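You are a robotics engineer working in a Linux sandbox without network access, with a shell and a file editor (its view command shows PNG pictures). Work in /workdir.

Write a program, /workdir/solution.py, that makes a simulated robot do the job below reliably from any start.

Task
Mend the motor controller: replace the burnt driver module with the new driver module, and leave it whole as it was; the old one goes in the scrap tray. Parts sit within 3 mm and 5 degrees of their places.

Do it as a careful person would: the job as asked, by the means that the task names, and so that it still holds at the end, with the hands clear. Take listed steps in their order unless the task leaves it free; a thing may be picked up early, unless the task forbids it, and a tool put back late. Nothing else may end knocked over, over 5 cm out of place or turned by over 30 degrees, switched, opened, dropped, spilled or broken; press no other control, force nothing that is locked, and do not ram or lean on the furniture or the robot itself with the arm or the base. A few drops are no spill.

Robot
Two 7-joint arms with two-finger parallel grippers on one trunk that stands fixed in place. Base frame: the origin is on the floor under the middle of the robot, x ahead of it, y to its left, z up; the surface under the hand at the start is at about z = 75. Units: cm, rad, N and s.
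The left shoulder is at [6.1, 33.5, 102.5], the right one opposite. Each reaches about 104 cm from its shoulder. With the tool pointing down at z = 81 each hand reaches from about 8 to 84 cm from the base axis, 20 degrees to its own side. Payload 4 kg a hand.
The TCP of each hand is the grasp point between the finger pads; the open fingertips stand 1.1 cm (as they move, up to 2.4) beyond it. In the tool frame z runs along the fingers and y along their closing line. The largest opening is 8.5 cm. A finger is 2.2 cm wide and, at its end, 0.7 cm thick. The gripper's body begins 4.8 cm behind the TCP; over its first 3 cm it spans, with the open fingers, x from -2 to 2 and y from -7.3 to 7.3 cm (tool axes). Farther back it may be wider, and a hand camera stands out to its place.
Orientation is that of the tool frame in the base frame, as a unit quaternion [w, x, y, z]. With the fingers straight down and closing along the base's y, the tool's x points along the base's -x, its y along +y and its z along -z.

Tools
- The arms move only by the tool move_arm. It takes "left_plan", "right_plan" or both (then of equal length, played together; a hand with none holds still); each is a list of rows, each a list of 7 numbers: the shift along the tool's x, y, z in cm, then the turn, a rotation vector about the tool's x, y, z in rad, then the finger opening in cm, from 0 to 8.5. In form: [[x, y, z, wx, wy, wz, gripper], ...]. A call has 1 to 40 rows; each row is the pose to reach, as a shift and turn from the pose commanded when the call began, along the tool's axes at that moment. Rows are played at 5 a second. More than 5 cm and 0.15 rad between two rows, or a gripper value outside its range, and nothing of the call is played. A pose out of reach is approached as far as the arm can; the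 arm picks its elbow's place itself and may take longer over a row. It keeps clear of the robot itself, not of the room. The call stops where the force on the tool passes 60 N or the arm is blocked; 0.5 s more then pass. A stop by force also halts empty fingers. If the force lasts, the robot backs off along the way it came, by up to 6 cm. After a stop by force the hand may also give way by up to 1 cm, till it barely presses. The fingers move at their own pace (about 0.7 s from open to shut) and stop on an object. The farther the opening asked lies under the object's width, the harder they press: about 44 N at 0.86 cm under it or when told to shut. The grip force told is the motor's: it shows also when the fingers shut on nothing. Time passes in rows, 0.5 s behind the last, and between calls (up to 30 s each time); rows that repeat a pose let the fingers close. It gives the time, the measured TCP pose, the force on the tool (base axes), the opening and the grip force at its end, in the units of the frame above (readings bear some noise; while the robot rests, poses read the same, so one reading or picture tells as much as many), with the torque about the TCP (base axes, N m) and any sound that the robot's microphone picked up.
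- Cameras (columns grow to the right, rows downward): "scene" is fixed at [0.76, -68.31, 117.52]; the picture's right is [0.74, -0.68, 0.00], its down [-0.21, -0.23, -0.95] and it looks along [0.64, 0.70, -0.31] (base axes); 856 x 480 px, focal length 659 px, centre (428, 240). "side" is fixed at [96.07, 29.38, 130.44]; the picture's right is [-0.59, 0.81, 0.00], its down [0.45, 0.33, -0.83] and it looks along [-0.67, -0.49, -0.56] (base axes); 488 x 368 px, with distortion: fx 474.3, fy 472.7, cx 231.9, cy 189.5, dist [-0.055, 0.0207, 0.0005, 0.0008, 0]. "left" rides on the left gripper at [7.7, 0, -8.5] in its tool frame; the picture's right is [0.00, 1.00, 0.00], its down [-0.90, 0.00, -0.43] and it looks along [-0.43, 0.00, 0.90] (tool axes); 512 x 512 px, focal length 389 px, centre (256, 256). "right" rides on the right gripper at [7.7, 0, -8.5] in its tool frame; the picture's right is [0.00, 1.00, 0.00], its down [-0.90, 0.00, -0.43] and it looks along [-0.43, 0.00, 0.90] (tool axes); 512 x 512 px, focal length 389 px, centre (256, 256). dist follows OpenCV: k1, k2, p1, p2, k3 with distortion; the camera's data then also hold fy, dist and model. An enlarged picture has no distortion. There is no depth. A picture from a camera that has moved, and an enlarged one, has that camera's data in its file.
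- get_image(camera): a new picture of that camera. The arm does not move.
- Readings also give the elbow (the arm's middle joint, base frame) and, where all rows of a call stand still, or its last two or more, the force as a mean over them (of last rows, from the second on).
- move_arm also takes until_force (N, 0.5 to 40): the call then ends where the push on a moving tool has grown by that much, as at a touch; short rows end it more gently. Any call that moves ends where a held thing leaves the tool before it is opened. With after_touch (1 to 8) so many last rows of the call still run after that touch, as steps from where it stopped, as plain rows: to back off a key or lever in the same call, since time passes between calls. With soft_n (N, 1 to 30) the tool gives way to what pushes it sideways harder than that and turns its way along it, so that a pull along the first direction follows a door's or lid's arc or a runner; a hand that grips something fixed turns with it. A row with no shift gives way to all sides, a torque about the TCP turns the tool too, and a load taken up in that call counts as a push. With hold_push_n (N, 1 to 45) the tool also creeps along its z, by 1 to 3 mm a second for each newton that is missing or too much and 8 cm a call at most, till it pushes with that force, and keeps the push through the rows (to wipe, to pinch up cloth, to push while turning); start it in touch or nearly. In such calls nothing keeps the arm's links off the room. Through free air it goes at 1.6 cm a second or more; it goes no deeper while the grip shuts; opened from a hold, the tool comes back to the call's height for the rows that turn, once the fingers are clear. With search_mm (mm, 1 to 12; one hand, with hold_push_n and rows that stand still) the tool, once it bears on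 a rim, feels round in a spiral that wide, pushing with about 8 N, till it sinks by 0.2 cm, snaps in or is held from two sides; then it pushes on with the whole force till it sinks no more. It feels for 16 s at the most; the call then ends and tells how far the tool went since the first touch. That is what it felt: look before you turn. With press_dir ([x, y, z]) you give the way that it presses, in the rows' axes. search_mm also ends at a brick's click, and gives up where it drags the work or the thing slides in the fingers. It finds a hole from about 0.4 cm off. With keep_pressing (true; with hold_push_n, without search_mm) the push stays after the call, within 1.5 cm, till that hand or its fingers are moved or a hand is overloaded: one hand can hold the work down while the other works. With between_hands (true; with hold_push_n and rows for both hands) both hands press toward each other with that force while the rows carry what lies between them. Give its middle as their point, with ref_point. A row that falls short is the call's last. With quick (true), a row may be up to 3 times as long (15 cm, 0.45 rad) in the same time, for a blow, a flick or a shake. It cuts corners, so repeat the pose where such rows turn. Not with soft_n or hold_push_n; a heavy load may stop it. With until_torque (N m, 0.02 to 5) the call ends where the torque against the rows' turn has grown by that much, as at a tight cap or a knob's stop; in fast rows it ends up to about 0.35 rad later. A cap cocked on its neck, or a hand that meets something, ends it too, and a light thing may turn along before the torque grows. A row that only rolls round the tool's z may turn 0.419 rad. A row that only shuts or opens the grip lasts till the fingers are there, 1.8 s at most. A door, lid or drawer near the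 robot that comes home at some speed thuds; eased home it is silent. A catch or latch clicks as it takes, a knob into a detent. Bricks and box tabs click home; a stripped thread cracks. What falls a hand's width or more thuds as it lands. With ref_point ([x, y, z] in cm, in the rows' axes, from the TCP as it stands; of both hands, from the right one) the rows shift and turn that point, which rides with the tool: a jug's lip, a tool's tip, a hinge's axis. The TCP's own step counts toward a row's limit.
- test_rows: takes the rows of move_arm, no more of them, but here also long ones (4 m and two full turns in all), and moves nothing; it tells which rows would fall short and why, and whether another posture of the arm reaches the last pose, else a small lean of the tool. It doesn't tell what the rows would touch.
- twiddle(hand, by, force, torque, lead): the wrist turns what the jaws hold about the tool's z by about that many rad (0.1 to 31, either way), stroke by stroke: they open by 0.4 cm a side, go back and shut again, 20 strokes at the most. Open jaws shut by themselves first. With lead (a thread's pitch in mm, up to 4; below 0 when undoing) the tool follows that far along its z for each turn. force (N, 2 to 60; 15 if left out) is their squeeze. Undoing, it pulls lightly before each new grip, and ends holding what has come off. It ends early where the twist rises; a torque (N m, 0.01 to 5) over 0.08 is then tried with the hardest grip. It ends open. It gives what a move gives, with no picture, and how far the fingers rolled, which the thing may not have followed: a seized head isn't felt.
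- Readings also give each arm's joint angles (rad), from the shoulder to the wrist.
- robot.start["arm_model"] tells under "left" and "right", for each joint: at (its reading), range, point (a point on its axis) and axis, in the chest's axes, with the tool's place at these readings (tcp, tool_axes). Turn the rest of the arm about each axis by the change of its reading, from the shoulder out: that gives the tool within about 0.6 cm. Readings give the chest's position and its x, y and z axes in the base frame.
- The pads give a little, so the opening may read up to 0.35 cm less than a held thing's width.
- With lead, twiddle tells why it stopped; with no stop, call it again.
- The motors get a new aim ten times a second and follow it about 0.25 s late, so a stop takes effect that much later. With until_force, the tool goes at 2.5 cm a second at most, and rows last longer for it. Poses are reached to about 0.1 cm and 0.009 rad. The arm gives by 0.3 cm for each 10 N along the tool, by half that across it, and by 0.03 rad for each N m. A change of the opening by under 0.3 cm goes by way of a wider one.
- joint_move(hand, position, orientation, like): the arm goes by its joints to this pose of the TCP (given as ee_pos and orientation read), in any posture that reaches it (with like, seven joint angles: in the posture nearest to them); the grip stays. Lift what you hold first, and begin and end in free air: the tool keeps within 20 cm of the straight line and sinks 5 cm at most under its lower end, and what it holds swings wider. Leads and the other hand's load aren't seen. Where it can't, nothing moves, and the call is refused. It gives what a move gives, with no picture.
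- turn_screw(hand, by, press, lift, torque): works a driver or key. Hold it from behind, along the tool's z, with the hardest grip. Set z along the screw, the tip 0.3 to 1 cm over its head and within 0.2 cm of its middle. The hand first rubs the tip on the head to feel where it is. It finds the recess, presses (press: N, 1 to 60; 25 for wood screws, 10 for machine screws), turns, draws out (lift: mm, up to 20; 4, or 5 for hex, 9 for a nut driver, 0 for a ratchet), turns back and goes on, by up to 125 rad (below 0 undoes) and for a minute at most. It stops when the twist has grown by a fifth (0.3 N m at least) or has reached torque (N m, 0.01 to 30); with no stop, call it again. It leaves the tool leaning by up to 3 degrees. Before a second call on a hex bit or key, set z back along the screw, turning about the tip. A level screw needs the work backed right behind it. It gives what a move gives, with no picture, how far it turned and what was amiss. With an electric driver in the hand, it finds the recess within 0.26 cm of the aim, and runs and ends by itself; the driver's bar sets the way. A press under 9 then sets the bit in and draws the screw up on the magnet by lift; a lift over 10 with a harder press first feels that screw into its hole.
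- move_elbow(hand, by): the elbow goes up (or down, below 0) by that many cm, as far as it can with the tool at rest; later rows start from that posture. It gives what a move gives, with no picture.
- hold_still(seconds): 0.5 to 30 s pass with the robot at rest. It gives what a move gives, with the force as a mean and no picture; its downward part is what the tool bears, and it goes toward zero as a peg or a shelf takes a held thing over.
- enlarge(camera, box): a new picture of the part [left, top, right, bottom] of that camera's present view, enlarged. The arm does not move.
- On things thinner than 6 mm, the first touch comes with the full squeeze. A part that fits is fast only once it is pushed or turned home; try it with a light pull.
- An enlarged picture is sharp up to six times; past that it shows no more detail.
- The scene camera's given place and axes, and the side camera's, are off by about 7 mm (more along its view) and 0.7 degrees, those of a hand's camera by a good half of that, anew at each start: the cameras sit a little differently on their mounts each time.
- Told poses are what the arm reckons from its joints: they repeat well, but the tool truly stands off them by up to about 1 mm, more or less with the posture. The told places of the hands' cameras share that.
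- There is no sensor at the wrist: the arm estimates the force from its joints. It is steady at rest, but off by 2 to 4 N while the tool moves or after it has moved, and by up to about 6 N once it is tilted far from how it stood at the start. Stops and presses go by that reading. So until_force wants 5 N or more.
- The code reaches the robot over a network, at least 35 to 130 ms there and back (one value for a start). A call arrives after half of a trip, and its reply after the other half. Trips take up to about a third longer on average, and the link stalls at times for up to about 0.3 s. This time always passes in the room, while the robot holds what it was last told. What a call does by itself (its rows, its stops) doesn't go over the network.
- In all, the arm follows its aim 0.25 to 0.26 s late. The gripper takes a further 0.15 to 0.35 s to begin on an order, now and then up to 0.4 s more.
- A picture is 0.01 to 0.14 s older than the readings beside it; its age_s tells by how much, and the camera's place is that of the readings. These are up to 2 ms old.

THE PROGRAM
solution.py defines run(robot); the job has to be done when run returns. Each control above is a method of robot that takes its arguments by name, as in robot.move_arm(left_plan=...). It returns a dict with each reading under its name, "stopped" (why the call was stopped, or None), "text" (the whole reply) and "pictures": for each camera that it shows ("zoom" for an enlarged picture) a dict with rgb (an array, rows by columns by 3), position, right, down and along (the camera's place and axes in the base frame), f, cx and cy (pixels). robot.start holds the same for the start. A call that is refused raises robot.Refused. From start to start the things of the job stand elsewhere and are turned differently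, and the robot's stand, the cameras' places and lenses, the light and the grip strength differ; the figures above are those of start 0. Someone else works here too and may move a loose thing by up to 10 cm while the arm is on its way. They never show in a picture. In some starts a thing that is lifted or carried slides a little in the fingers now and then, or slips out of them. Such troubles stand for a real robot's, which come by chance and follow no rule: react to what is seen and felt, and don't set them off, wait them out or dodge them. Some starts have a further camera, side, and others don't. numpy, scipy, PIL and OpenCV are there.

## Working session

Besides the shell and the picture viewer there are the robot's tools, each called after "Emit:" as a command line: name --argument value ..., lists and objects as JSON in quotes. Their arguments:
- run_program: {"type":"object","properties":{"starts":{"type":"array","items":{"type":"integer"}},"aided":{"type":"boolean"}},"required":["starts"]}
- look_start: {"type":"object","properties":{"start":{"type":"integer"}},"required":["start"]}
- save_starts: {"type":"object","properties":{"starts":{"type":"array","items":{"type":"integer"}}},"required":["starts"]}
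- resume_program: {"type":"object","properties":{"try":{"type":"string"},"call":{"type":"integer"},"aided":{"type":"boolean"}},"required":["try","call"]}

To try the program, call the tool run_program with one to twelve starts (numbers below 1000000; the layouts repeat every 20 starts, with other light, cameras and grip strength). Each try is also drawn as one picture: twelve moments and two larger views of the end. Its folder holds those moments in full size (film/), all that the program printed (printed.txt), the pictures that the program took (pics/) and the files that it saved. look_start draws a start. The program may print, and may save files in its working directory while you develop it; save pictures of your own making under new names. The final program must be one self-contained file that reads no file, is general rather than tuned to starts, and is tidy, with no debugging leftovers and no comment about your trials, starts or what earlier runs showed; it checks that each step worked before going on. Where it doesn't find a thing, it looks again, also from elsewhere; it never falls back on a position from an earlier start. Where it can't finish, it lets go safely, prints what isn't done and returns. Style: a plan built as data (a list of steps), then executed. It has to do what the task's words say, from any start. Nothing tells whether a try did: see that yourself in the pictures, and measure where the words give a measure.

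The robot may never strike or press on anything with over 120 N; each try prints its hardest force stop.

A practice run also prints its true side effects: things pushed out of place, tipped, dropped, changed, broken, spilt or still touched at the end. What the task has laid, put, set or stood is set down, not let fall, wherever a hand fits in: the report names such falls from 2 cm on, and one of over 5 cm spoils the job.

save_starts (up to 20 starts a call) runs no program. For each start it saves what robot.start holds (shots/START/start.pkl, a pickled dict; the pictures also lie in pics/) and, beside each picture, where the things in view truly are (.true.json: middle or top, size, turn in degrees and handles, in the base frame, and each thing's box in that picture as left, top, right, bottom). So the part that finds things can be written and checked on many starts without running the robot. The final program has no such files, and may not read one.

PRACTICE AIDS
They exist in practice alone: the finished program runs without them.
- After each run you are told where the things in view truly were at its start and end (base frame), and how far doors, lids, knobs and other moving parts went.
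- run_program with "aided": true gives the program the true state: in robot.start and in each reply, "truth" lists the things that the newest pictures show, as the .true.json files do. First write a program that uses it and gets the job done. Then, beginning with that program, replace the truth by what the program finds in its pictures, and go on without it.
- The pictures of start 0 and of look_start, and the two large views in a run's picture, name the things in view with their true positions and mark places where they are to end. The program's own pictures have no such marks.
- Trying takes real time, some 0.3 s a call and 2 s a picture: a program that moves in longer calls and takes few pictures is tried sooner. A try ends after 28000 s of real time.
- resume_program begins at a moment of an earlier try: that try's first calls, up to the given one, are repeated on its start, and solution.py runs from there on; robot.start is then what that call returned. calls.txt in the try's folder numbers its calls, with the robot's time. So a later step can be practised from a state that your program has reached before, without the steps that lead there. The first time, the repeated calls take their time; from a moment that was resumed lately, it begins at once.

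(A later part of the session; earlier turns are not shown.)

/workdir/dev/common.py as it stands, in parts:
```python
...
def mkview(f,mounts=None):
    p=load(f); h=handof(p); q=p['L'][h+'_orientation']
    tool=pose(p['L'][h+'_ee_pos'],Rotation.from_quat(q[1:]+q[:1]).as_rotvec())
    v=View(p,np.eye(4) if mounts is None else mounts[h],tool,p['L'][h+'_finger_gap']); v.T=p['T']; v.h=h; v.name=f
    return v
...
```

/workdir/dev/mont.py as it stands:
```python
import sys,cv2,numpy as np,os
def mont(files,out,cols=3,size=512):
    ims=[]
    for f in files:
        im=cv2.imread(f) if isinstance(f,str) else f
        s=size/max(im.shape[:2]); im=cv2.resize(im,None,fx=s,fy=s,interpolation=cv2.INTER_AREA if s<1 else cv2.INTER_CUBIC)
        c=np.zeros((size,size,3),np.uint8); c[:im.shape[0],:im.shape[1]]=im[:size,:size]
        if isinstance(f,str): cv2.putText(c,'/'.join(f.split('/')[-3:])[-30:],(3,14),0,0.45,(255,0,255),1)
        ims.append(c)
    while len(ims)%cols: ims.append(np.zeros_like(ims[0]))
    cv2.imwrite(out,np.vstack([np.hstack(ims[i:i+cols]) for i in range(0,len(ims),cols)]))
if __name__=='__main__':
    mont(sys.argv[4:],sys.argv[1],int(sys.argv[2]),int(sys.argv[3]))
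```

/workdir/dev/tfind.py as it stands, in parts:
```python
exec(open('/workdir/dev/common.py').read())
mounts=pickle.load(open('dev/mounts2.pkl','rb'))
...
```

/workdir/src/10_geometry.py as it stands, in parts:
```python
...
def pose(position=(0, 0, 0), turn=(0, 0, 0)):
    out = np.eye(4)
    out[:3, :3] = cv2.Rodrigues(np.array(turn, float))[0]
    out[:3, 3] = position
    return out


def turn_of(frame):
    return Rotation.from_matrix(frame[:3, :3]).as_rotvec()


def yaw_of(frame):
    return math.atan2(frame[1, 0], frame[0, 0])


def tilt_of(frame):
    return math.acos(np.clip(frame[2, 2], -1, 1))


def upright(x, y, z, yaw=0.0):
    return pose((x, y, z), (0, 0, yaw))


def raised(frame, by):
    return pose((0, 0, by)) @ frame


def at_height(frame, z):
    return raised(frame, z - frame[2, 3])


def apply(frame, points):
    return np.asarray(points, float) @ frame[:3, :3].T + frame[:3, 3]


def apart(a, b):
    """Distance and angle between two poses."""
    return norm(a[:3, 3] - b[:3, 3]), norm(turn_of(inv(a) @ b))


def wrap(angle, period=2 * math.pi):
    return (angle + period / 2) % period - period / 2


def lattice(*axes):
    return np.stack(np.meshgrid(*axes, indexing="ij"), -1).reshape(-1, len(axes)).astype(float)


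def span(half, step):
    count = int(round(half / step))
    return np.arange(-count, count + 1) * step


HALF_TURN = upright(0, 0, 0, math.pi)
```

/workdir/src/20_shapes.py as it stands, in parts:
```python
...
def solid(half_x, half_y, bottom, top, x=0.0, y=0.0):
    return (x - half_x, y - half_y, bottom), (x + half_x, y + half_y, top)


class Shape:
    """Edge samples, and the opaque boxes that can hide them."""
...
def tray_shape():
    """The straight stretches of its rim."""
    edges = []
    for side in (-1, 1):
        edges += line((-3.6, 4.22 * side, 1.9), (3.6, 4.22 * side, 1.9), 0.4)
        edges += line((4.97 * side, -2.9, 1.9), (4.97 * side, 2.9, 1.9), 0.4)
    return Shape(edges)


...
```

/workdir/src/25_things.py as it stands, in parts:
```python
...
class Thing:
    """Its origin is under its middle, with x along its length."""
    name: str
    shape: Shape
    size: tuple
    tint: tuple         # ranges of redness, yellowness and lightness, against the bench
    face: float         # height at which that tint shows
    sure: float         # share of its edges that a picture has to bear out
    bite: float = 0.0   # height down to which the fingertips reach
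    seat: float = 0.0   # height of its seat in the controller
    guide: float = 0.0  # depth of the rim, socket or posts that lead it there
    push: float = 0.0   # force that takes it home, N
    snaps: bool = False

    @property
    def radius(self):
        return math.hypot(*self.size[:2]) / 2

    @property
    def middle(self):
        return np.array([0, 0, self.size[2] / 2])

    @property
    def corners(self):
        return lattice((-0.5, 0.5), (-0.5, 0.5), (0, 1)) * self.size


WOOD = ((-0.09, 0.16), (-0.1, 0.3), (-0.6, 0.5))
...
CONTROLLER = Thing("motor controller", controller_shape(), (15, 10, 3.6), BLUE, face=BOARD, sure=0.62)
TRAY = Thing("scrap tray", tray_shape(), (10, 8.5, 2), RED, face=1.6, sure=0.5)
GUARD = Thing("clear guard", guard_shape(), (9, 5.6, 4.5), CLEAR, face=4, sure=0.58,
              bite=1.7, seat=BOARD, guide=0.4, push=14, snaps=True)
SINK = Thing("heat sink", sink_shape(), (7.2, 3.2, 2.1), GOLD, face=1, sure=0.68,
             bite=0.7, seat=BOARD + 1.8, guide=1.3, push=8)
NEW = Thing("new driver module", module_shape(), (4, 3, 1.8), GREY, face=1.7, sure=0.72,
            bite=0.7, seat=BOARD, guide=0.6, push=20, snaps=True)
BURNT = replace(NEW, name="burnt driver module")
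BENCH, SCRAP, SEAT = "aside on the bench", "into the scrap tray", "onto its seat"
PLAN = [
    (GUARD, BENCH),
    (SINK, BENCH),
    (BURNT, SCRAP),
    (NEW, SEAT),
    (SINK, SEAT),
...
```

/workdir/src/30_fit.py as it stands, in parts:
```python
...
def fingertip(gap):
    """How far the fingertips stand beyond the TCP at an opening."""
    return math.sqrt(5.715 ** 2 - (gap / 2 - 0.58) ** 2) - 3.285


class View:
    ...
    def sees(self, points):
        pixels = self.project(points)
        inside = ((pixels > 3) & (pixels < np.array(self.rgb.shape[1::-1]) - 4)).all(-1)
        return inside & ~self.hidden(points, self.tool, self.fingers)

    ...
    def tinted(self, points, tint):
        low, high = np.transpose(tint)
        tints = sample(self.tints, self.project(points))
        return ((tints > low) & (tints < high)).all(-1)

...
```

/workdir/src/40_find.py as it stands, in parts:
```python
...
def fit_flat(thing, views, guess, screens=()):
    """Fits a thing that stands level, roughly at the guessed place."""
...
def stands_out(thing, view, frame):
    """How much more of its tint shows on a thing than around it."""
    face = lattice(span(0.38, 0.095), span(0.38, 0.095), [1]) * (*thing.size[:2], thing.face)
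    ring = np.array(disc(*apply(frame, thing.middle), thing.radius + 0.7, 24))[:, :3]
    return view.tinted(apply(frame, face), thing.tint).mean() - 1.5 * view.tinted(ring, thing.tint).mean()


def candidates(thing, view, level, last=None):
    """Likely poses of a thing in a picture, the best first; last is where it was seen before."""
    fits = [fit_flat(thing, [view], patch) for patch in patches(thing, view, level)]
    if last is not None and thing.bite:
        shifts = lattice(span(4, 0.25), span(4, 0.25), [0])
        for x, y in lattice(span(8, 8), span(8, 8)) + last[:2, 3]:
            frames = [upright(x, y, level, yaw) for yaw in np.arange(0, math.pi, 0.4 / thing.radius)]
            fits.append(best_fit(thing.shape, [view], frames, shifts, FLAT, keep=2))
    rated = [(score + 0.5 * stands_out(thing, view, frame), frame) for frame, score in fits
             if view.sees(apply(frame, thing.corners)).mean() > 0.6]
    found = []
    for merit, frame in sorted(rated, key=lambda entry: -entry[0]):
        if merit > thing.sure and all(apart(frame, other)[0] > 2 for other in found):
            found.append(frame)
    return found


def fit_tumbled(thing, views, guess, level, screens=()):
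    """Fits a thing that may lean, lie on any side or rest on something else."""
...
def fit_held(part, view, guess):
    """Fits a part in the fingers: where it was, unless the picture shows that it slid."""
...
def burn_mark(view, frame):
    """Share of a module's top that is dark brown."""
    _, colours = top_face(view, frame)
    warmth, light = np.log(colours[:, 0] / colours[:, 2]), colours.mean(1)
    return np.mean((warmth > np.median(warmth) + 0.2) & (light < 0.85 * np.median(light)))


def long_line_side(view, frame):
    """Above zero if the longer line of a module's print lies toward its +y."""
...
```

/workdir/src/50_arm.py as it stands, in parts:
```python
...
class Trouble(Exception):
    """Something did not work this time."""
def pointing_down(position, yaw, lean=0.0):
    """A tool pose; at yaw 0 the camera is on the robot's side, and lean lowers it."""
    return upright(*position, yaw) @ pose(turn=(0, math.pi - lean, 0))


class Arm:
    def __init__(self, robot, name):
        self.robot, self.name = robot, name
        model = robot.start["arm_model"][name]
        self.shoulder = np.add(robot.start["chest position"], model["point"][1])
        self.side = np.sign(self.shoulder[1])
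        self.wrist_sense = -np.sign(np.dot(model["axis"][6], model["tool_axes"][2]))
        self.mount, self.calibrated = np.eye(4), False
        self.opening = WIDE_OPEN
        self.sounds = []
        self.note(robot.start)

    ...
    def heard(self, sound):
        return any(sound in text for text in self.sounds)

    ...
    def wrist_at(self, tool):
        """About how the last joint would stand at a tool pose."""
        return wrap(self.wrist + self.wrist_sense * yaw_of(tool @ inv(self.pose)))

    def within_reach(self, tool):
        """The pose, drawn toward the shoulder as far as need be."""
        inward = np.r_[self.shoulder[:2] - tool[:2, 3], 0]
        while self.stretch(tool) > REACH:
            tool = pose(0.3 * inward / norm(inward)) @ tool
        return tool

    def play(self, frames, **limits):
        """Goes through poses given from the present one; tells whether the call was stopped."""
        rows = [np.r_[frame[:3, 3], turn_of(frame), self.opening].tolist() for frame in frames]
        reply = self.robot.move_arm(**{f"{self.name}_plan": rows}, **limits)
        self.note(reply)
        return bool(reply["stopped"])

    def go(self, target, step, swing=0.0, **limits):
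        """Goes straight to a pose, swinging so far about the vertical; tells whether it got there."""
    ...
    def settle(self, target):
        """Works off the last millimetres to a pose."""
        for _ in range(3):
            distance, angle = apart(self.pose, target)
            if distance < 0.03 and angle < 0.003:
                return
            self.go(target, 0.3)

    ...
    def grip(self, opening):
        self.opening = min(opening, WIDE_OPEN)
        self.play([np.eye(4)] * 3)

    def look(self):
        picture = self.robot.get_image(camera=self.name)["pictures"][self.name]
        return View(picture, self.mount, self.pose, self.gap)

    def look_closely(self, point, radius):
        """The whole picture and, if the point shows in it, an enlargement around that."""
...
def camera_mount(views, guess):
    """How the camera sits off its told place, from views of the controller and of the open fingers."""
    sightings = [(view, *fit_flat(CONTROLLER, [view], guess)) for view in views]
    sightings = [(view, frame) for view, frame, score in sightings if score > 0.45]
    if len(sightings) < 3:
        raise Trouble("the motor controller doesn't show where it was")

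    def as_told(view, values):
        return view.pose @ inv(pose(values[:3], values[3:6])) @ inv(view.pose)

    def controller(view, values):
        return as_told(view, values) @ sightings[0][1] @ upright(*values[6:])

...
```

```bash
cd /workdir; python - <<'EOF'
s=open('src/10_geometry.py').read()
s=s.replace('''def raised(''','''def levelled(frame):
    return upright(*frame[:3, 3], yaw_of(frame))


def raised(''')
open('src/10_geometry.py','w').write(s)
s=open('src/50_arm.py').read()
s=s.replace("sightings = [(view, frame) for","sightings = [(view, levelled(frame)) for")
open('src/50_arm.py','w').write(s)
s=open('src/20_shapes.py').read()
s=s.replace('''    """The straight stretches of its rim."""
    edges = []''','''    """The straight stretches of its rim, and its walls."""
    edges, walls = [], []''').replace('''2.9, 1.9), 0.4)
    return Shape(edges)''','''2.9, 1.9), 0.4)
        walls += [solid(4.9, 0.15, 0, 1.85, y=4.05 * side), solid(0.15, 4.15, 0, 1.85, x=4.8 * side)]
    return Shape(edges, walls)''')
open('src/20_shapes.py','w').write(s)
EOF
cat > src/00_head.py <<'EOF'
"""Replaces the burnt driver module of a motor controller.

The guard and the heat sink come off, the burnt module goes into the scrap tray, the new
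one into the socket, and the heat sink and the guard go back on. Things are found by
fitting their shapes to the edges in the hand cameras' pictures. Lengths are in cm.
"""
import math
from copy import copy
from dataclasses import dataclass, replace
from functools import cached_property

import cv2
import numpy as np
from numpy.linalg import inv, norm
from scipy.spatial.transform import Rotation

# The work place
WORK_AREA = (52.0, 0.0, 75.0)   # about the middle of the bench in front of the robot
BOARD = 1.9                     # the controller's board, above the bench
TRAY_FLOOR = 0.4
OVERVIEW, HOVER = 33.0, 12.0    # heights of the TCP for looking
CARRY = 6.7                     # height of a carried part's underside

# The robot
WIDE_OPEN = 8.5
FINGER_PLAY = 1.6               # opening beyond a part's width
SQUEEZE = 1.0                   # opening under a part's width
WRIST_TO_TCP = 31.0
REACH = 72.0                    # from the shoulder to the wrist
TOUCH = 7.0                     # N
BRISK, STEADY, SLOW, CREEP = 3.5, 2.0, 0.4, 0.12    # cm for each row

# Fitting: how far off an edge is sought, round by round
FAR = (0.9, 0.6, 0.4, 0.25, 0.15, 0.1)
NEAR = (0.35, 0.2, 0.12, 0.1)
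FAINT_EDGE = 0.025

# Fitting: how far a pose may shift along and turn about its own axes
FREE = (1, 1, 1, 0.3, 0.3, 0.3)
LEVEL = (1, 1, 1, 0.003, 0.003, 0.2)
FLAT = (1, 1, 0.02, 0.003, 0.003, 0.2)
GRIPPED = (0.3, 0.1, 0.01, 0.002, 0.002, 0.02)
SLIDING = (0.5, 0.1, 0.5, 0.002, 0.2, 0.02)

ROUNDS = 10                     # of looking and acting, for each step of the plan


EOF
cat > src/60_bench.py <<'EOF'
# --------------------------------------------------------------------------
# What is known of the bench, and ways to take hold of a part
# --------------------------------------------------------------------------

class Bench:
    def __init__(self):
        self.level = WORK_AREA[2]
        self.places = {}
        self.seated = {BURNT, SINK, GUARD}
        self.overviews = []
        self.bad_spots = []

    def note(self, thing, frame):
        self.places[thing] = frame
        if thing is CONTROLLER:
            self.places.update({part: self.seat_of(part) for part in self.seated})

    def seat_of(self, part):
        return raised(self.places[CONTROLLER], part.seat)

    def screens(self, thing):
        """The other shapes, which may hide some of a thing."""
        return [(other.shape, frame) for other, frame in self.places.items() if other is not thing]

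    def in_the_way(self, points, part):
        """Whether any of the points lies in a known thing other than the part."""
        for thing, frame in self.places.items():
            boxes = thing.shape.solids if len(thing.shape.solids) else [thing.corners[[0, -1]]]
            local = apply(inv(frame), points)
            if thing is not part and any(((local > low) & (local < high)).all(1).any() for low, high in boxes):
                return True
        return False

    def free_spot(self, part, arm):
        """A point of the bench near the part, with bare wood all around and well within reach."""
        cell = 0.5
        across = span(32, cell)
        cells = lattice(across, across, [0]) + (*self.places[CONTROLLER][:2, 3], self.level)
        taken = np.ones(len(cells), bool)
        for view in self.overviews:
            taken = np.where(view.sees(cells), ~view.tinted(cells, WOOD), taken)
        for thing, frame in self.places.items():
            if thing is not part:
                taken |= (abs(apply(inv(levelled(frame)), cells)) < np.divide(thing.size, 2))[:, :2].all(1)
        for spot in self.bad_spots:
            taken |= norm(cells - spot, axis=1) < 4
        _, blots = cv2.connectedComponents(np.pad(np.uint8(taken).reshape(len(across), -1), 1, constant_values=1))
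        bare = (blots == 0) | (np.bincount(blots.ravel())[blots] < 4)
        room = cell * cv2.distanceTransform(np.uint8(bare), cv2.DIST_L2, 5)[1:-1, 1:-1].ravel() - part.radius
        way = norm(cells - self.places[part][:3, 3], axis=1)
        strain = np.maximum(abs(norm((cells - arm.shoulder)[:, :2], axis=1) - 47) - 13, 0)
        best = np.argmax(np.minimum(room, 4) - 0.07 * way - 0.25 * strain)
        if room[best] < 0.5:
            raise Trouble("no free spot shows on the bench")
        return cells[best]


@dataclass
class Grasp:
    tool: np.ndarray    # in the part's frame
    width: float
    rest: np.ndarray    # how the part can be set down from it, on a point at the origin
    square: bool        # from straight above and across, as the controller leaves room for

    @property
    def rights_it(self):
        return tilt_of(self.rest) < 0.1

    def hand_points(self):
        """Points on the opened fingers, their links and the camera, in the part's frame."""
        half, tip = (self.width + FINGER_PLAY) / 2, fingertip(self.width)
        finger = [(half, tip), (half + 0.9, tip), (half + 1.5, tip - 2), (half + 2.2, tip - 4), (half + 4, tip - 6)]
        points = [(x, side * y, z) for y, z in finger for x, side in lattice((-1.2, 0, 1.2), (-1, 1))]
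        return apply(self.tool, np.r_[points, lattice((6, 10), (-2, 2), [-6.5])])


def grasps_of(part, frame, level):
    """All ways to take a part as it lies; one that lies upside down is first put on its side."""
    def leans_too_far(tool):
        return not (-0.53 < tool[2, 0] < 0.89 and abs(tool[2, 1]) < 0.6 and tool[2, 2] < -0.45)

    def clear_of_ground(tool, lying, height, width):
        tips = lattice((-1.1, 1.1), np.array((-0.5, 0.5)) * (width + FINGER_PLAY + 1.4), [fingertip(width)])
        lack = height - apply(lying @ tool, tips)[:, 2].min()
        return inv(lying) @ raised(lying @ tool, max(lack, 0))

    for quarter, lean in lattice(range(4), span(math.pi, math.pi / 12)):
        width = part.widths[int(quarter) % 2]
        heading = upright(0, 0, 0, quarter * math.pi / 2)
        tool = pointing_down(part.middle, quarter * math.pi / 2, lean)
        tool = tool @ pose((0, 0, part.middle[2] - part.bite - fingertip(width)))
        tip_over = math.copysign(math.pi / 2, lean) if tilt_of(frame) > 2.2 else 0
        rest = heading @ pose(turn=(0, tip_over, 0)) @ inv(heading) @ pose(-part.middle)
        rest = raised(rest, -apply(rest, part.corners)[:, 2].min())
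        if width < WIDE_OPEN and not leans_too_far(frame @ tool) and not leans_too_far(rest @ tool):
            tool = clear_of_ground(clear_of_ground(tool, rest, 0.65, width), frame, level + 0.3, width)
            yield Grasp(tool, width, rest, square=quarter % 2 == 0 and lean == 0)


EOF
python - <<'EOF'
s=open('/workdir/src/25_things.py').read()
s=s.replace('''    bite: float = 0.0 ''','''    widths: tuple = ()  # between the fingers, across it and along it
    bite: float = 0.0 ''')
s=s.replace("bite=1.7,","widths=(5.6, 9), bite=1.7,").replace("bite=0.7, seat=BOARD + 1.8","widths=(3.2, 4.2), bite=0.7, seat=BOARD + 1.8").replace("            bite=0.7, seat=BOARD,","            widths=(3, 4), bite=0.7, seat=BOARD,")
open('/workdir/src/25_things.py','w').write(s)
EOF
cat > src/70_job.py <<'EOF'
# --------------------------------------------------------------------------
# Carrying out the plan
# --------------------------------------------------------------------------

class Job:
    def __init__(self, robot):
        self.robot = robot
        self.arms = [Arm(robot, "right"), Arm(robot, "left")]
        self.arm = self.arms[0]
        self.bench = Bench()
        self.held = None        # the part in the hand
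        self.grasp = None
        self.hold = None        # its pose in the tool's frame
        self.failed_grasps = []

    # ---- the hands

    def rise(self):
        height = self.safe_height()
        if self.arm.pose[2, 3] < height:
            self.arm.go(at_height(self.arm.pose, height), STEADY)

    def safe_height(self):
        """Height of the TCP at which the hand and its load clear everything."""
        if self.held is None:
            return self.bench.level + HOVER
        underside = apply(self.arm.pose @ self.hold, self.held.corners)[:, 2].min()
        return self.bench.level + CARRY + self.arm.pose[2, 3] - underside

    def travel(self, tool):
        self.arm.travel(tool, self.safe_height(), STEADY if self.held else BRISK)

    def park(self, arm):
        aside = pointing_down(arm.shoulder + (32, 6.5 * arm.side, 2.5), 1.1 * arm.side)
        arm.travel(aside, self.bench.level + 20, BRISK)

    def use(self, arm):
        if arm is not self.arm:
            self.park(self.arm)
            self.arm = arm
        if not arm.calibrated:
            self.calibrate()

    def calibrate(self):
        """Looks at the controller from four sides, to learn how the hand's camera sits."""
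        arm, views = self.arm, []
        rough = self.sight(CONTROLLER)
        for yaw, lean, back, height in ((0.3, 0, 0, 13), (2.9, 0, 0, 13), (1.57, -0.35, 4, 15), (1.57, 0, 0, HOVER)):
            position = rough[:3, 3] + (0, back * arm.side, height)
            self.travel(arm.within_reach(pointing_down(position, yaw * arm.side, lean)))
            views.append(arm.look())
        arm.mount, frame = camera_mount(views, rough)
        arm.calibrated = True
        self.bench.level = frame[2, 3]
        self.bench.note(CONTROLLER, frame)

    # ---- looking

    def overview(self, point):
        height = self.bench.level + (HOVER + 2 if self.held else OVERVIEW)
        self.travel(self.arm.within_reach(pointing_down((point[0] + 3, point[1], height), 0.3 * self.arm.side, -0.18)))
        view = self.arm.look()
        if self.held is None:
            self.bench.overviews.append(view)
        return view

    def search(self, thing):
        """Yields likely poses of a thing, looking from one place after another."""
        last = self.bench.places.get(thing)
        around = self.bench.places.get(CONTROLLER, pose(WORK_AREA)) if last is None else last
        if last is None:
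            for view in list(self.bench.overviews):
                yield from candidates(thing, view, self.bench.level)[:1]
        for offset in ((0, 0), (0, -14), (0, 14), (12, 0), (-12, 0), (6, -28), (6, 28)):
            view = self.overview(around[:2, 3] + offset)
            yield from candidates(thing, view, self.bench.level, last)[:2]

    def sight(self, thing):
        """About where a thing is, from high above."""
        for frame, merit in self.search(thing):
            if merit > thing.sure + 0.2:
                return levelled(frame)
        raise Trouble(f"the {thing.name} is nowhere to be seen")

    def close_views(self, thing, frame, yaw):
        point = apply(frame, thing.middle)
        over = (*point[:2], self.bench.level)
        if self.held is None and self.arm.stretch(pointing_down(over, 0)) > REACH + 2:
            self.use(min(self.arms, key=lambda arm: arm.stretch(pointing_down(over, 0))))
        tool = at_height(pointing_down(over, yaw * self.arm.side), self.safe_height())
        self.travel(self.arm.within_reach(tool))
        return self.arm.look_closely(point, thing.radius + 2.5)

    def recognise(self, thing, views, frame, score):
        """Notes where a thing is, if the pictures bear out its shape and its looks there."""
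        if score < thing.sure or view_share(thing, views[0], frame) < 0.4:
            return False
        if thing in (SINK, NEW, BURNT) and stands_out(thing, views[0], frame) < 0.1:
            return False
        last = self.bench.places.get(thing, frame)
        turned = thing is not CONTROLLER and frame[:3, 0] @ last[:3, 0] < 0
        if thing in (NEW, BURNT) and tilt_of(frame) < 0.9:
            if (burn_mark(views[-1], frame) > 0.12) != (thing is BURNT):
                return False
            if thing is NEW:
                turned = long_line_side(views[-1], frame) > 0
        frame = frame @ HALF_TURN if turned else frame
        self.bench.note(thing, levelled(frame) if tilt_of(frame) < 0.04 else frame)
        return True

    def inspect(self, thing, rough):
        """Looks from close by at where a thing should be, and notes how it lies there."""
        views = self.close_views(thing, rough, math.pi / 2)
        screens = self.bench.screens(thing)
        if self.recognise(thing, views, *fit_flat(thing, views, levelled(rough), screens)):
            return True
        if not thing.widths or fit_tumbled(thing, views, rough, self.bench.level, screens)[1] < 0.8 * thing.sure:
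            return False
        views += self.close_views(thing, rough, 0.2)
        return self.recognise(thing, views, *fit_tumbled(thing, views, rough, self.bench.level, screens))

    def locate(self, thing):
        bench = self.bench
        if thing in bench.seated:
            self.locate(CONTROLLER)
            seat = bench.seat_of(thing)
            frame, score = fit(thing.shape, [self.arm.view], seat, FLAT, screens=bench.screens(thing))
            if score > 0.75 * thing.sure and apart(frame, seat)[0] < 0.3:
                return
            bench.seated.remove(thing)
        if self.inspect(thing, bench.places[thing]):
            return
        if not any(self.inspect(thing, frame) for frame, _ in self.search(thing)):
            raise Trouble(f"the {thing.name} is nowhere to be seen")

    def follow(self, thing, view):
        """Makes sure from one picture that a thing is still in its place, and refines that."""
        before = self.bench.places[thing]
        screens = self.bench.screens(thing)
        if tilt_of(before) < 0.01:
            frame, score = fit_flat(thing, [view], before, screens)
            frame = levelled(frame)
        else:
            frame, score = fit(thing.shape, [view], before, FREE, screens=screens)
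        distance, angle = apart(frame, before)
        if score < 0.85 * thing.sure or (thing.widths and (distance > 0.5 or angle > 0.12)):
            return False
        self.bench.note(thing, frame)
        return True

    def check_hold(self):
        """Looks at the part in the fingers, which may have slid; gives the picture."""
        arm, part = self.arm, self.held
        view = arm.look()
        if abs(arm.gap - self.grasp.width) > 0.5:
            raise Trouble(f"the {part.name} has slipped from the fingers")
        frame, score = fit_held(part, view, arm.pose @ self.hold)
        if score > 0.7 * part.sure:
            self.hold = inv(arm.pose) @ frame
        self.bench.note(part, arm.pose @ self.hold)
        return view

    def is_done(self, part, goal):
        bench = self.bench
        frame = bench.places[part]
        if goal == SEAT:
            return part in bench.seated
        if goal == SCRAP:
            corners = apply(inv(bench.places[TRAY]) @ frame, part.corners)
            inside = (abs(corners[:, :2]) < np.divide(TRAY.size[:2], 2)).all()
            return inside and corners[:, 2].min() < TRAY_FLOOR + 0.4
        return tilt_of(frame) < 0.1 and frame[2, 3] < bench.level + 0.8

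    # ---- picking up

    def choose_grasp(self, part, goal):
        """The hand and the grasp with the most room and the least strain, here and at the goal."""
        bench = self.bench
        frame = bench.places[part]

        def cost(arm, grasp):
            tools = [frame @ grasp.tool]
            if goal == SEAT and grasp.square:
                tools.append(bench.seat_of(part) @ grasp.tool)
            elif goal == SCRAP:
                tools.append(pose(bench.places[TRAY][:3, 3] - frame[:3, 3]) @ tools[0])
            stretch = max(arm.stretch(raised(tool, CARRY)) for tool in tools)
            wrist = max(abs(arm.wrist_at(tool)) for tool in tools)
            camera_out = apply(tools[0], (8, 0, 0))[0] - bench.places[CONTROLLER][0, 3]
            failures = sum(apart(tool, tools[0])[0] < 1.5 and abs(tool[:3, 1] @ tools[0][:3, 1]) > 0.9
                           for tool in self.failed_grasps)
            return (0.15 * max(stretch - 63, 0) + 3 * max(stretch - REACH, 0) + 0.6 * (arm is not self.arm)
                    + 0.1 * wrist + 2 * max(wrist - 2.4, 0) + 0.2 * max(camera_out - 22, 0)
                    + 2 * (not grasp.square) + (1 + grasp.tool[2, 2]) + (1 + tools[0][2, 2])
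                    + 15 * abs(tools[0][2, 1]) + 1.5 * failures
                    + 6 * bench.in_the_way(apply(frame, grasp.hand_points()), part))

        options = [(arm, grasp) for arm in self.arms for grasp in grasps_of(part, frame, bench.level)]
        if not options:
            raise Trouble(f"the {part.name} can't be gripped as it lies")
        return min(options, key=lambda option: cost(*option))

    def pick_up(self, part, goal):
        bench = self.bench
        arm, grasp = self.choose_grasp(part, goal)
        self.use(arm)
        tool = bench.places[part] @ grasp.tool
        self.failed_grasps.append(tool)
        arm.opening = min(grasp.width + FINGER_PLAY, WIDE_OPEN)
        self.travel(arm.within_reach(at_height(tool, self.safe_height())))
        if not arm.go(tool, SLOW, until_force=TOUCH):
            raise Trouble(f"the fingers met something on their way to the {part.name}")
        shown = self.follow(CONTROLLER if part in bench.seated else part, arm.look())
        if not shown or apart(bench.places[part] @ grasp.tool, tool)[0] > 0.6:
            raise Trouble(f"the {part.name} is no longer between the fingers")
        arm.settle(bench.places[part] @ grasp.tool)
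        arm.grip(grasp.width - SQUEEZE)
        if abs(arm.gap - grasp.width) > 0.4:
            raise Trouble(f"the fingers didn't close squarely on the {part.name}")
        self.failed_grasps.clear()
        bench.seated.discard(part)
        self.held, self.grasp, self.hold = part, grasp, inv(grasp.tool)
        if not arm.go(raised(arm.pose, part.guide + 0.6), 2 * CREEP, until_force=30):
            raise Trouble(f"the {part.name} didn't come up")

    # ---- putting down

    def carry_over(self, target):
        """Brings the part above a pose and looks at it there."""
        self.travel(self.arm.within_reach(at_height(target @ inv(self.hold), self.safe_height())))
        return self.check_hold()

    def lower_to(self, target, height):
        if not self.arm.go(raised(target, height) @ inv(self.hold), SLOW, until_force=TOUCH):
            raise Trouble(f"the {self.held.name} was stopped on its way down")
        return self.check_hold()

    def height_over(self, target):
        return apply(self.arm.pose @ self.hold, self.held.middle)[2] - apply(target, self.held.middle)[2]

    def touch_down(self, target):
        """Lowers the part till it bears on something; tells whether that is at the target."""
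        if self.arm.go(raised(self.arm.pose, -self.height_over(target) - 1.5), CREEP, until_force=TOUCH):
            raise Trouble(f"nothing bears the {self.held.name}")
        return self.is_down(target)

    def is_down(self, target):
        if self.height_over(target) > 0.25:
            self.check_hold()
        return self.height_over(target) < 0.35

    def lying_at(self, point):
        """The pose in which the part is set down at a point, the hand keeping its heading."""
        now, then = self.arm.pose[:2, 1], (self.grasp.rest @ inv(self.hold))[:2, 1]
        return upright(*point, math.atan2(*now[::-1]) - math.atan2(*then[::-1])) @ self.grasp.rest

    def put_on_bench(self):
        spot = self.bench.free_spot(self.held, self.arm)
        target = self.lying_at(spot)
        self.carry_over(target)
        self.bench.bad_spots.append(spot)
        self.lower_to(target, 1.5)
        if not self.touch_down(target):
            raise Trouble(f"something lies under the {self.held.name}")
        self.bench.bad_spots.pop()
        self.let_go(target)

    def carry_to(self, base, aim):
        """Brings the part low over the pose that aim() gives on a base, which may have moved."""
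        if not self.follow(base, self.carry_over(aim())):
            self.locate(base)
            self.carry_over(aim())
        if not self.follow(base, self.lower_to(aim(), self.held.guide + 1.4)):
            raise Trouble(f"the {base.name} is no longer under the {self.held.name}")
        return aim()

    def put_in_tray(self):
        target = self.carry_to(TRAY, lambda: self.lying_at(apply(self.bench.places[TRAY], (0, 0, TRAY_FLOOR))))
        self.arm.settle(raised(target, 2) @ inv(self.hold))
        if not self.touch_down(target):
            raise Trouble(f"the {self.held.name} doesn't reach the floor of the tray")
        self.let_go(target)

    def put_on_seat(self):
        arm, part = self.arm, self.held
        seat = self.carry_to(CONTROLLER, lambda: self.bench.seat_of(part))
        arm.settle(raised(seat, part.guide + 0.4) @ inv(self.hold))
        arm.sounds.clear()
        down = self.touch_down(seat)
        if not (arm.heard("snap") if part.snaps else down):
            arm.play([np.eye(4)] * 4, hold_push_n=part.push, search_mm=4, press_dir=(-arm.pose[2, :3]).tolist())
            if not (arm.heard("snap") if part.snaps else self.is_down(seat)):
                self.misfits += 1
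                raise Trouble(f"the {part.name} didn't go home")
        self.bench.seated.add(part)
        self.let_go(seat)

    def let_go(self, frame):
        self.bench.note(self.held, frame)
        self.held, self.misfits = None, 0
        self.withdraw()

    def withdraw(self):
        """Opens the hand just enough to come free, and fully once it is clear."""
        if self.arm.opening < self.arm.gap + 0.2 < WIDE_OPEN and self.arm.closed:
            self.arm.grip(max(self.arm.gap, self.arm.opening + SQUEEZE) + FINGER_PLAY)
        self.rise()
        self.arm.grip(WIDE_OPEN)

    def put_down(self, goal):
        askew = apart(self.hold, inv(self.grasp.tool))[1] > 0.2
        if goal == SEAT and self.grasp.square and not askew and self.misfits < 2:
            self.put_on_seat()
        elif goal == SCRAP:
            self.put_in_tray()
        else:
            self.put_on_bench()

    # ---- steps

    def recover(self):
        """After a trouble: finds out whether the part is still in the hand, and gets clear."""
        arm = self.arm
        if self.held:
            arm.grip(arm.opening)
            if arm.gap > self.grasp.width - 0.5:
                self.rise()
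            else:
                self.let_go(at_height(levelled(arm.pose @ self.hold), self.bench.level))
        else:
            self.withdraw()

    def persist(self, attempt, *arguments):
        """Repeats an attempt till it tells that its aim is reached."""
        for _ in range(ROUNDS):
            try:
                if attempt(*arguments):
                    return
            except (Trouble, self.robot.Refused) as trouble:
                print(f"Trying again: {trouble}.")
                self.recover()
        raise Trouble("it failed time after time")

    def survey(self):
        """Makes sure that everything is there before anything is taken apart."""
        for arm in self.arms:
            if arm is not self.arm:
                self.park(arm)
        self.use(self.arm)
        for side in (1, -1):
            self.overview(self.bench.places[CONTROLLER][:2, 3] + (-2, 13 * side))
        for thing in (TRAY, NEW):
            self.bench.note(thing, self.sight(thing))
        return True

    def advance(self, part, goal):
        """Looks where the part is and, unless that is its goal, moves it there."""
        if self.held is None:
            self.locate(part)
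            if self.is_done(part, goal):
                return True
            self.pick_up(part, goal)
        self.put_down(goal)
        return False

    def finish(self):
        """Sets down what the hand still holds, and takes the hand away."""
        if self.held:
            self.arm.go(at_height(self.arm.pose, self.bench.level), CREEP, until_force=TOUCH)
            self.let_go(self.arm.pose @ self.hold)
        self.park(self.arm)


def run(robot):
    job = Job(robot)
    steps = list(PLAN)
    try:
        job.persist(job.survey)
        while steps:
            job.persist(job.advance, *steps[0])
            part, goal = steps.pop(0)
            print(f"Done: the {part.name} {goal}.")
    except (Trouble, robot.Refused) as trouble:
        print(f"Giving up: {trouble}.")
        for part, goal in steps:
            print(f"Not done: the {part.name} {goal}.")
    job.finish()
EOF
python - <<'EOF'
s=open('/workdir/src/70_job.py').read()
s=s.replace("        self.failed_grasps = []\n","        self.failed_grasps = []\n        self.misfits = 0        # times that it didn't go home from this grasp\n")
s=s.replace('''        if self.arm.opening < self.arm.gap + 0.2 < WIDE_OPEN and self.arm.closed:''','''        if self.arm.shut:''')
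open('/workdir/src/70_job.py','w').write(s)
s=open('/workdir/src/50_arm.py').read()
s=s.replace('''        self.opening = WIDE_OPEN
        self.sounds = []''','''        self.opening, self.shut = WIDE_OPEN, False
        self.view = None
        self.sounds = []''')
s=s.replace('''        self.opening = min(opening, WIDE_OPEN)
        self.play([np.eye(4)] * 3)
''','''        self.shut = opening <= self.opening < WIDE_OPEN
        self.opening = min(opening, WIDE_OPEN)
        self.play([np.eye(4)] * 3)
''')
s=s.replace('''        picture = self.robot.get_image(camera=self.name)["pictures"][self.name]
        return View(picture, self.mount, self.pose, self.gap)
''','''        reply = self.robot.get_image(camera=self.name)
        self.note(reply)
        self.view = View(reply["pictures"][self.name], self.mount, self.pose, self.gap)
        return self.view
''')
open('/workdir/src/50_arm.py','w').write(s)
s=open('/workdir/src/40_find.py').read()
s=s.replace('''def candidates(''','''def view_share(thing, view, frame):
    return view.sees(apply(frame, thing.corners)).mean()


def candidates(''')
s=s.replace("if view.sees(apply(frame, thing.corners)).mean() > 0.6]","if view_share(thing, view, frame) > 0.6]")
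s=s.replace('''> 2 for other in found):
            found.append(frame)''','''> 2 for other, _ in found):
            found.append((frame, merit))''').replace("Likely poses of a thing in a picture, the best first;","Likely poses of a thing with their merits, the best first;")
open('/workdir/src/40_find.py','w').write(s)
EOF
cat > dev/spy.py <<'EOF'


# ======================= DEV ONLY =======================
import pickle as _pk, sys as _sys, traceback as _tb, builtins as _bi
np.set_printoptions(precision=2,suppress=True,linewidth=200)
_LOG=open('log.txt','a'); _T={}; _N=[0]
def _log(*a): _LOG.write(' '.join(str(x) for x in a)+'\n'); _LOG.flush()
def print(*a):
    _log('PRINT',*a)
    if not str(a[0]).startswith('Done'): _bi.print(*a)
def _p(f): return '[%.2f %.2f %.2f y%.1f t%.1f]'%(*f[:3,3],np.degrees(yaw_of(f)),np.degrees(min(tilt_of(f),9)))
def _err(thing,f):
    t=_T.get(thing.name)
    if not t: return ''
    c=apply(f,thing.middle)-t['centre']
    if thing is CONTROLLER: c[2]=f[2,3]-75
    return 'err %s y%.1f (t%d)'%(c,wrap(np.degrees(yaw_of(f))-t['yaw']+(90 if thing is TRAY else 0),180),t['tilt'])
class _Spy:
    def __init__(s,r): s.r=r; s.start=r.start; s.Refused=r.Refused; s.watch(r.start)
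    def watch(s,L):
        for t in L.get('truth') or []:
            if 'centre' not in t or 'yaw' not in t or 'probe' in t['name']: continue
            o=_T.get(t['name'])
            if o and (norm(np.subtract(o['centre'],t['centre']))>0.15 or abs(o['yaw']-t['yaw'])>1 or abs(o['tilt']-t['tilt'])>1): _log('        *',t['name'],t['centre'],t['yaw'],t['tilt'])
            _T[t['name']]=t
    def __getattr__(s,k):
        def call(**kw):
            L=getattr(s.r,k)(**kw); _N[0]+=1
            if k=='move_arm':
                h='left' if 'left_plan' in kw else 'right'; rows=kw[h+'_plan']
                _log('   #%d'%_N[0],h[0],len(rows),np.array(rows[-1]),{a:b for a,b in kw.items() if 'plan' not in a and a!='press_dir'} or '','->',L[h+'_ee_pos'],'F',L[h+'_ft_force'],'gap',L[h+'_finger_gap'],'q7',L[h+'_joint angles'][6],'t',L['clock'],(L['stopped'] or '')[:130])
                for ln in L['text'].split('\n'):
                    if not ln.startswith(('left','right','clock','chest','stopped')): _log('      >>',ln[:200])
            else: _log('   #%d'%_N[0],k)
            s.watch(L); return L
        return call
_View=View
class View(_View):
    def __init__(s,picture,mount,tool,gap):
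        super().__init__(picture,mount,tool,gap); s.name='v%03d'%_N[0]
        _pk.dump(dict(args=(picture,mount,tool,gap),T=dict(_T)),open(s.name+'.pkl','wb'))
_depth=[0]
def _wrap(name):
    f=globals()[name]
    def g(thing,views,*a,**k):
        _depth[0]+=1
        try: r=f(thing,views,*a,**k)
        finally: _depth[0]-=1
        if _depth[0]: return r
        vn=[v.name for v in views] if isinstance(views,list) else views.name
        if name=='candidates': _log('  cand',thing.name,vn,[(_p(f),round(float(m),2)) for f,m in r[:3]])
        elif name=='stands_out': _log('  stands_out %.2f'%r)
        else: _log(' ',name,thing.name,vn,'score %.2f'%r[1],_p(r[0]),'moved %.2f %.3f'%apart(r[0],a[0]),_err(thing,r[0]))
        return r
    globals()[name]=g
for _n in('candidates','fit_flat','fit_tumbled','fit_held','stands_out'): _wrap(_n)
_fit=fit
def fit(shape,views,guess,*a,**k):
    r=_fit(shape,views,guess,*a,**k); who=_sys._getframe(1)
    if who.f_code.co_name in('locate','follow','sits'): _log('  fit in',who.f_code.co_name,who.f_locals.get('thing',who.f_locals.get('part')).name,'score %.2f'%r[1],'moved %.2f %.3f'%apart(r[0],guess))
    return r
def _trace(n):
    f=getattr(Job,n)
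    def g(s,*a):
        _log(n.upper(),*[getattr(x,'name',x) for x in a if isinstance(x,(str,Thing,Arm))]); r=f(s,*a)
        if n=='choose_grasp': _log('  grasp',r[0].name,r[1].width,r[1].square,_p(r[1].tool))
        if n=='calibrate': _log('  mount',s.arm.mount[:3,3],turn_of(s.arm.mount)*57.3,_err(CONTROLLER,s.bench.places[CONTROLLER]))
        return r
    setattr(Job,n,g)
for _n in('advance','calibrate','choose_grasp','put_on_bench','put_in_tray','put_on_seat','recover','finish'): _trace(_n)
_run=run
def run(robot):
    try: _run(_Spy(robot))
    except Exception: _log('PRINT',_tb.format_exc()); raise
EOF
cat > dev/build.sh <<'EOF'
#!/bin/sh
# build.sh [final | extra dev files]
cd /workdir
if [ "$1" = final ]; then cat src/*.py > solution.py; else cat src/*.py dev/spy.py "$@" > solution.py; fi
python -m py_compile solution.py && wc -l solution.py
EOF
chmod +x dev/build.sh; dev/build.sh
```

```text
1327 solution.py
```

Emit:
run_program --starts '[5,9]' --aided true

```text
start 5: the program crashed; ended at 5 s after 3 calls; force stops 0; side effects: none; picture: runs/009_start5/film.png
truly, at the start (base frame, cm): heat sink middle [51.5, -1.5, 79.7], turned -90.0 degrees; new driver module middle [40.6, -9.8, 75.9], turned -106.0 degrees; clear guard middle [51.5, -1.5, 79.1], turned -90.0 degrees; burnt driver module middle [51.5, -1.5, 77.8], turned -90.0 degrees; scrap top [46.3, 14.3, 75.4], turned -115.0 degrees; module pad middle [52.0, -15.0, 75.3], turned -90.0 degrees; scrap tray middle [46.3, 14.3, 76.0], turned -115.0 degrees; magnifying glass middle [72.0, 20.0, 75.9], turned -160.0 degrees; motor controller middle [51.5, -1.5, 77.5], turned -90.0 degrees; controller board middle [72.0, -30.0, 75.8], turned -83.0 degrees; solder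 wire dispenser middle [63.5, -42.8, 75.8], turned 2.0 degrees; cross screwdriver middle [74.0, -11.5, 76.5], turned -175.0 degrees; debug plug middle [66.0, 47.0, 76.2], turned -90.0 degrees; sensor board middle [72.0, -43.0, 75.6], turned -96.0 degrees; antistatic brush middle [82.2, -19.0, 75.6], turned -172.0 degrees; knurled nut middle [72.0, 47.0, 75.7], turned -90.0 degrees
truly, at the end (base frame, cm): heat sink middle [51.5, -1.5, 79.7], turned -90.0 degrees; new driver module middle [40.6, -9.8, 75.9], turned -106.0 degrees; clear guard middle [51.5, -1.5, 79.1], turned -90.0 degrees; burnt driver module middle [51.5, -1.5, 77.8], turned -90.0 degrees; scrap top [46.3, 14.3, 75.4], turned -115.0 degrees; motor controller middle [51.5, -1.5, 77.5], turned -90.0 degrees; module pad middle [52.0, -15.0, 75.3], turned -90.0 degrees; scrap tray middle [46.3, 14.3, 76.0], turned -115.0 degrees; cross screwdriver middle [74.0, -11.5, 76.5], turned -175.0 degrees; magnifying glass middle [72.0, 20.0, 75.9], turned -160.0 degrees; debug plug middle [66.0, 47.0, 76.2], turned -90.0 degrees
Traceback (most recent call last):
  File "solution.py", line 1326, in run
    try: _run(_Spy(robot))
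         ~~~~^^^^^^^^^^^^^
  File "solution.py", line 1244, in run
    job.persist(job.survey)
    ~~~~~~~~~~~^^^^^^^^^^^^
  File "solution.py", line 1203, in persist
    if attempt(*arguments):
       ~~~~~~~^^^^^^^^^^^^
  File "solution.py", line 1215, in survey
    self.use(self.arm)
    ~~~~~~~~^^^^^^^^^^
  File "solution.py", line 908, in use
    self.calibrate()
    ~~~~~~~~~~~~~~^^
  File "solution.py", line 1318, in g
    _log(n.upper(),*[getattr(x,'name',x) for x in a if isinstance(x,(str,Thing,Arm))]); r=f(s,*a)
                                                                                          ~^^^^^^
  File "solution.py", line 913, in calibrate
    rough = self.sight(CONTROLLER)
  File "solution.py", line 946, in sight
    for frame, merit in self.search(thing):
                        ~~~~~~~~~~~^^^^^^^
  File "solution.py", line 941, in search
    view = self.overview(around[:2, 3] + offset)
  File "solution.py", line 928, in overview
    view = self.arm.look()
  File "solution.py", line 720, in look
    self.note(reply)
    ~~~~~~~~~^^^^^^^
  File "solution.py", line 648, in note
    w, x, y, z = reply[f"{self.name}_orientation"]
                 ~~~~~^^^^^^^^^^^^^^^^^^^^^^^^^^^^
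KeyError: 'right_orientation'

start 9: the program crashed; ended at 5 s after 3 calls; force stops 0; side effects: none; picture: runs/009_start9/film.png
truly, at the start (base frame, cm): heat sink middle [61.5, -1.5, 79.7], turned -90.0 degrees; new driver module middle [59.6, -16.7, 76.2], turned 75.0 degrees; clear guard middle [61.5, -1.5, 79.1], turned -90.0 degrees; burnt driver module middle [61.5, -1.5, 77.8], turned -90.0 degrees; scrap top [58.3, 17.7, 75.4], turned -70.0 degrees; module pad middle [63.3, -16.7, 75.3], turned -83.0 degrees; scrap tray middle [58.3, 17.7, 76.0], turned -70.0 degrees; motor controller middle [61.5, -1.5, 77.5], turned -90.0 degrees; solder wire dispenser middle [73.5, -42.8, 75.8], turned 2.0 degrees; controller board middle [82.0, -30.0, 75.8], turned -83.0 degrees
truly, at the end (base frame, cm): heat sink middle [61.5, -1.5, 79.7], turned -90.0 degrees; new driver module middle [59.6, -16.7, 76.2], turned 75.0 degrees; clear guard middle [61.5, -1.5, 79.1], turned -90.0 degrees; burnt driver module middle [61.5, -1.5, 77.8], turned -90.0 degrees; scrap top [58.3, 17.7, 75.4], turned -70.0 degrees; motor controller middle [61.5, -1.5, 77.5], turned -90.0 degrees; scrap tray middle [58.3, 17.7, 76.0], turned -70.0 degrees; module pad middle [63.3, -16.7, 75.3], turned -83.0 degrees
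Traceback (most recent call last):
  File "solution.py", line 1326, in run
    try: _run(_Spy(robot))
         ~~~~^^^^^^^^^^^^^
  File "solution.py", line 1244, in run
    job.persist(job.survey)
    ~~~~~~~~~~~^^^^^^^^^^^^
  File "solution.py", line 1203, in persist
    if attempt(*arguments):
       ~~~~~~~^^^^^^^^^^^^
  File "solution.py", line 1215, in survey
    self.use(self.arm)
    ~~~~~~~~^^^^^^^^^^
  File "solution.py", line 908, in use
    self.calibrate()
    ~~~~~~~~~~~~~~^^
  File "solution.py", line 1318, in g
    _log(n.upper(),*[getattr(x,'name',x) for x in a if isinstance(x,(str,Thing,Arm))]); r=f(s,*a)
                                                                                          ~^^^^^^
  File "solution.py", line 913, in calibrate
    rough = self.sight(CONTROLLER)
  File "solution.py", line 946, in sight
    for frame, merit in self.search(thing):
                        ~~~~~~~~~~~^^^^^^^
  File "solution.py", line 941, in search
    view = self.overview(around[:2, 3] + offset)
  File "solution.py", line 928, in overview
    view = self.arm.look()
  File "solution.py", line 720, in look
    self.note(reply)
    ~~~~~~~~~^^^^^^^
  File "solution.py", line 648, in note
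    w, x, y, z = reply[f"{self.name}_orientation"]
                 ~~~~~^^^^^^^^^^^^^^^^^^^^^^^^^^^^
KeyError: 'right_orientation'
```

```bash
cd /workdir; python - <<'EOF'
s=open('/workdir/src/50_arm.py').read()
s=s.replace('''        reply = self.robot.get_image(camera=self.name)
        self.note(reply)
        self.view = View(reply["pictures"][self.name], self.mount''','''        picture = self.robot.get_image(camera=self.name)["pictures"][self.name]
        self.view = View(picture, self.mount''')
open('/workdir/src/50_arm.py','w').write(s)
exec(open('/workdir/dev/common.py').read())
R=[]
for f in glob.glob('runs/007_start5/*.pkl'):
    v=mkview(f); E=inv(v.tool)@v.pose; R.append(np.r_[E[:3,3],turn_of(E)])
print(np.ptp(R,axis=0),np.std(R,0))
EOF
dev/build.sh
```

```text
[0.137 0.129 0.133 0.007 0.007 0.004] [0.023 0.028 0.035 0.002 0.002 0.001]
1326 solution.py
```

Emit:
run_program --starts '[9]' --aided true

```text
start 9: the program ran to its end; ended at 343 s after 195 calls; force stops 0; side effects: none; picture: runs/010_start9/film.png
truly, at the start (base frame, cm): heat sink middle [61.5, -1.5, 79.7], turned -90.0 degrees; new driver module middle [59.6, -16.7, 76.2], turned 75.0 degrees; clear guard middle [61.5, -1.5, 79.1], turned -90.0 degrees; burnt driver module middle [61.5, -1.5, 77.8], turned -90.0 degrees; scrap top [58.3, 17.7, 75.4], turned -70.0 degrees; module pad middle [63.3, -16.7, 75.3], turned -83.0 degrees; scrap tray middle [58.3, 17.7, 76.0], turned -70.0 degrees; motor controller middle [61.5, -1.5, 77.5], turned -90.0 degrees; solder wire dispenser middle [73.5, -42.8, 75.8], turned 2.0 degrees; controller board middle [82.0, -30.0, 75.8], turned -83.0 degrees
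truly, at the end (base frame, cm): heat sink middle [61.3, -1.4, 79.7], turned -90.0 degrees; new driver module middle [61.3, -1.4, 77.8], turned -90.0 degrees; clear guard middle [61.3, -1.4, 79.1], turned -90.0 degrees; burnt driver module middle [58.4, 17.7, 76.3], turned -90.0 degrees; scrap top [58.3, 17.7, 75.4], turned -70.0 degrees; scrap tray middle [58.3, 17.7, 76.0], turned -70.0 degrees
```

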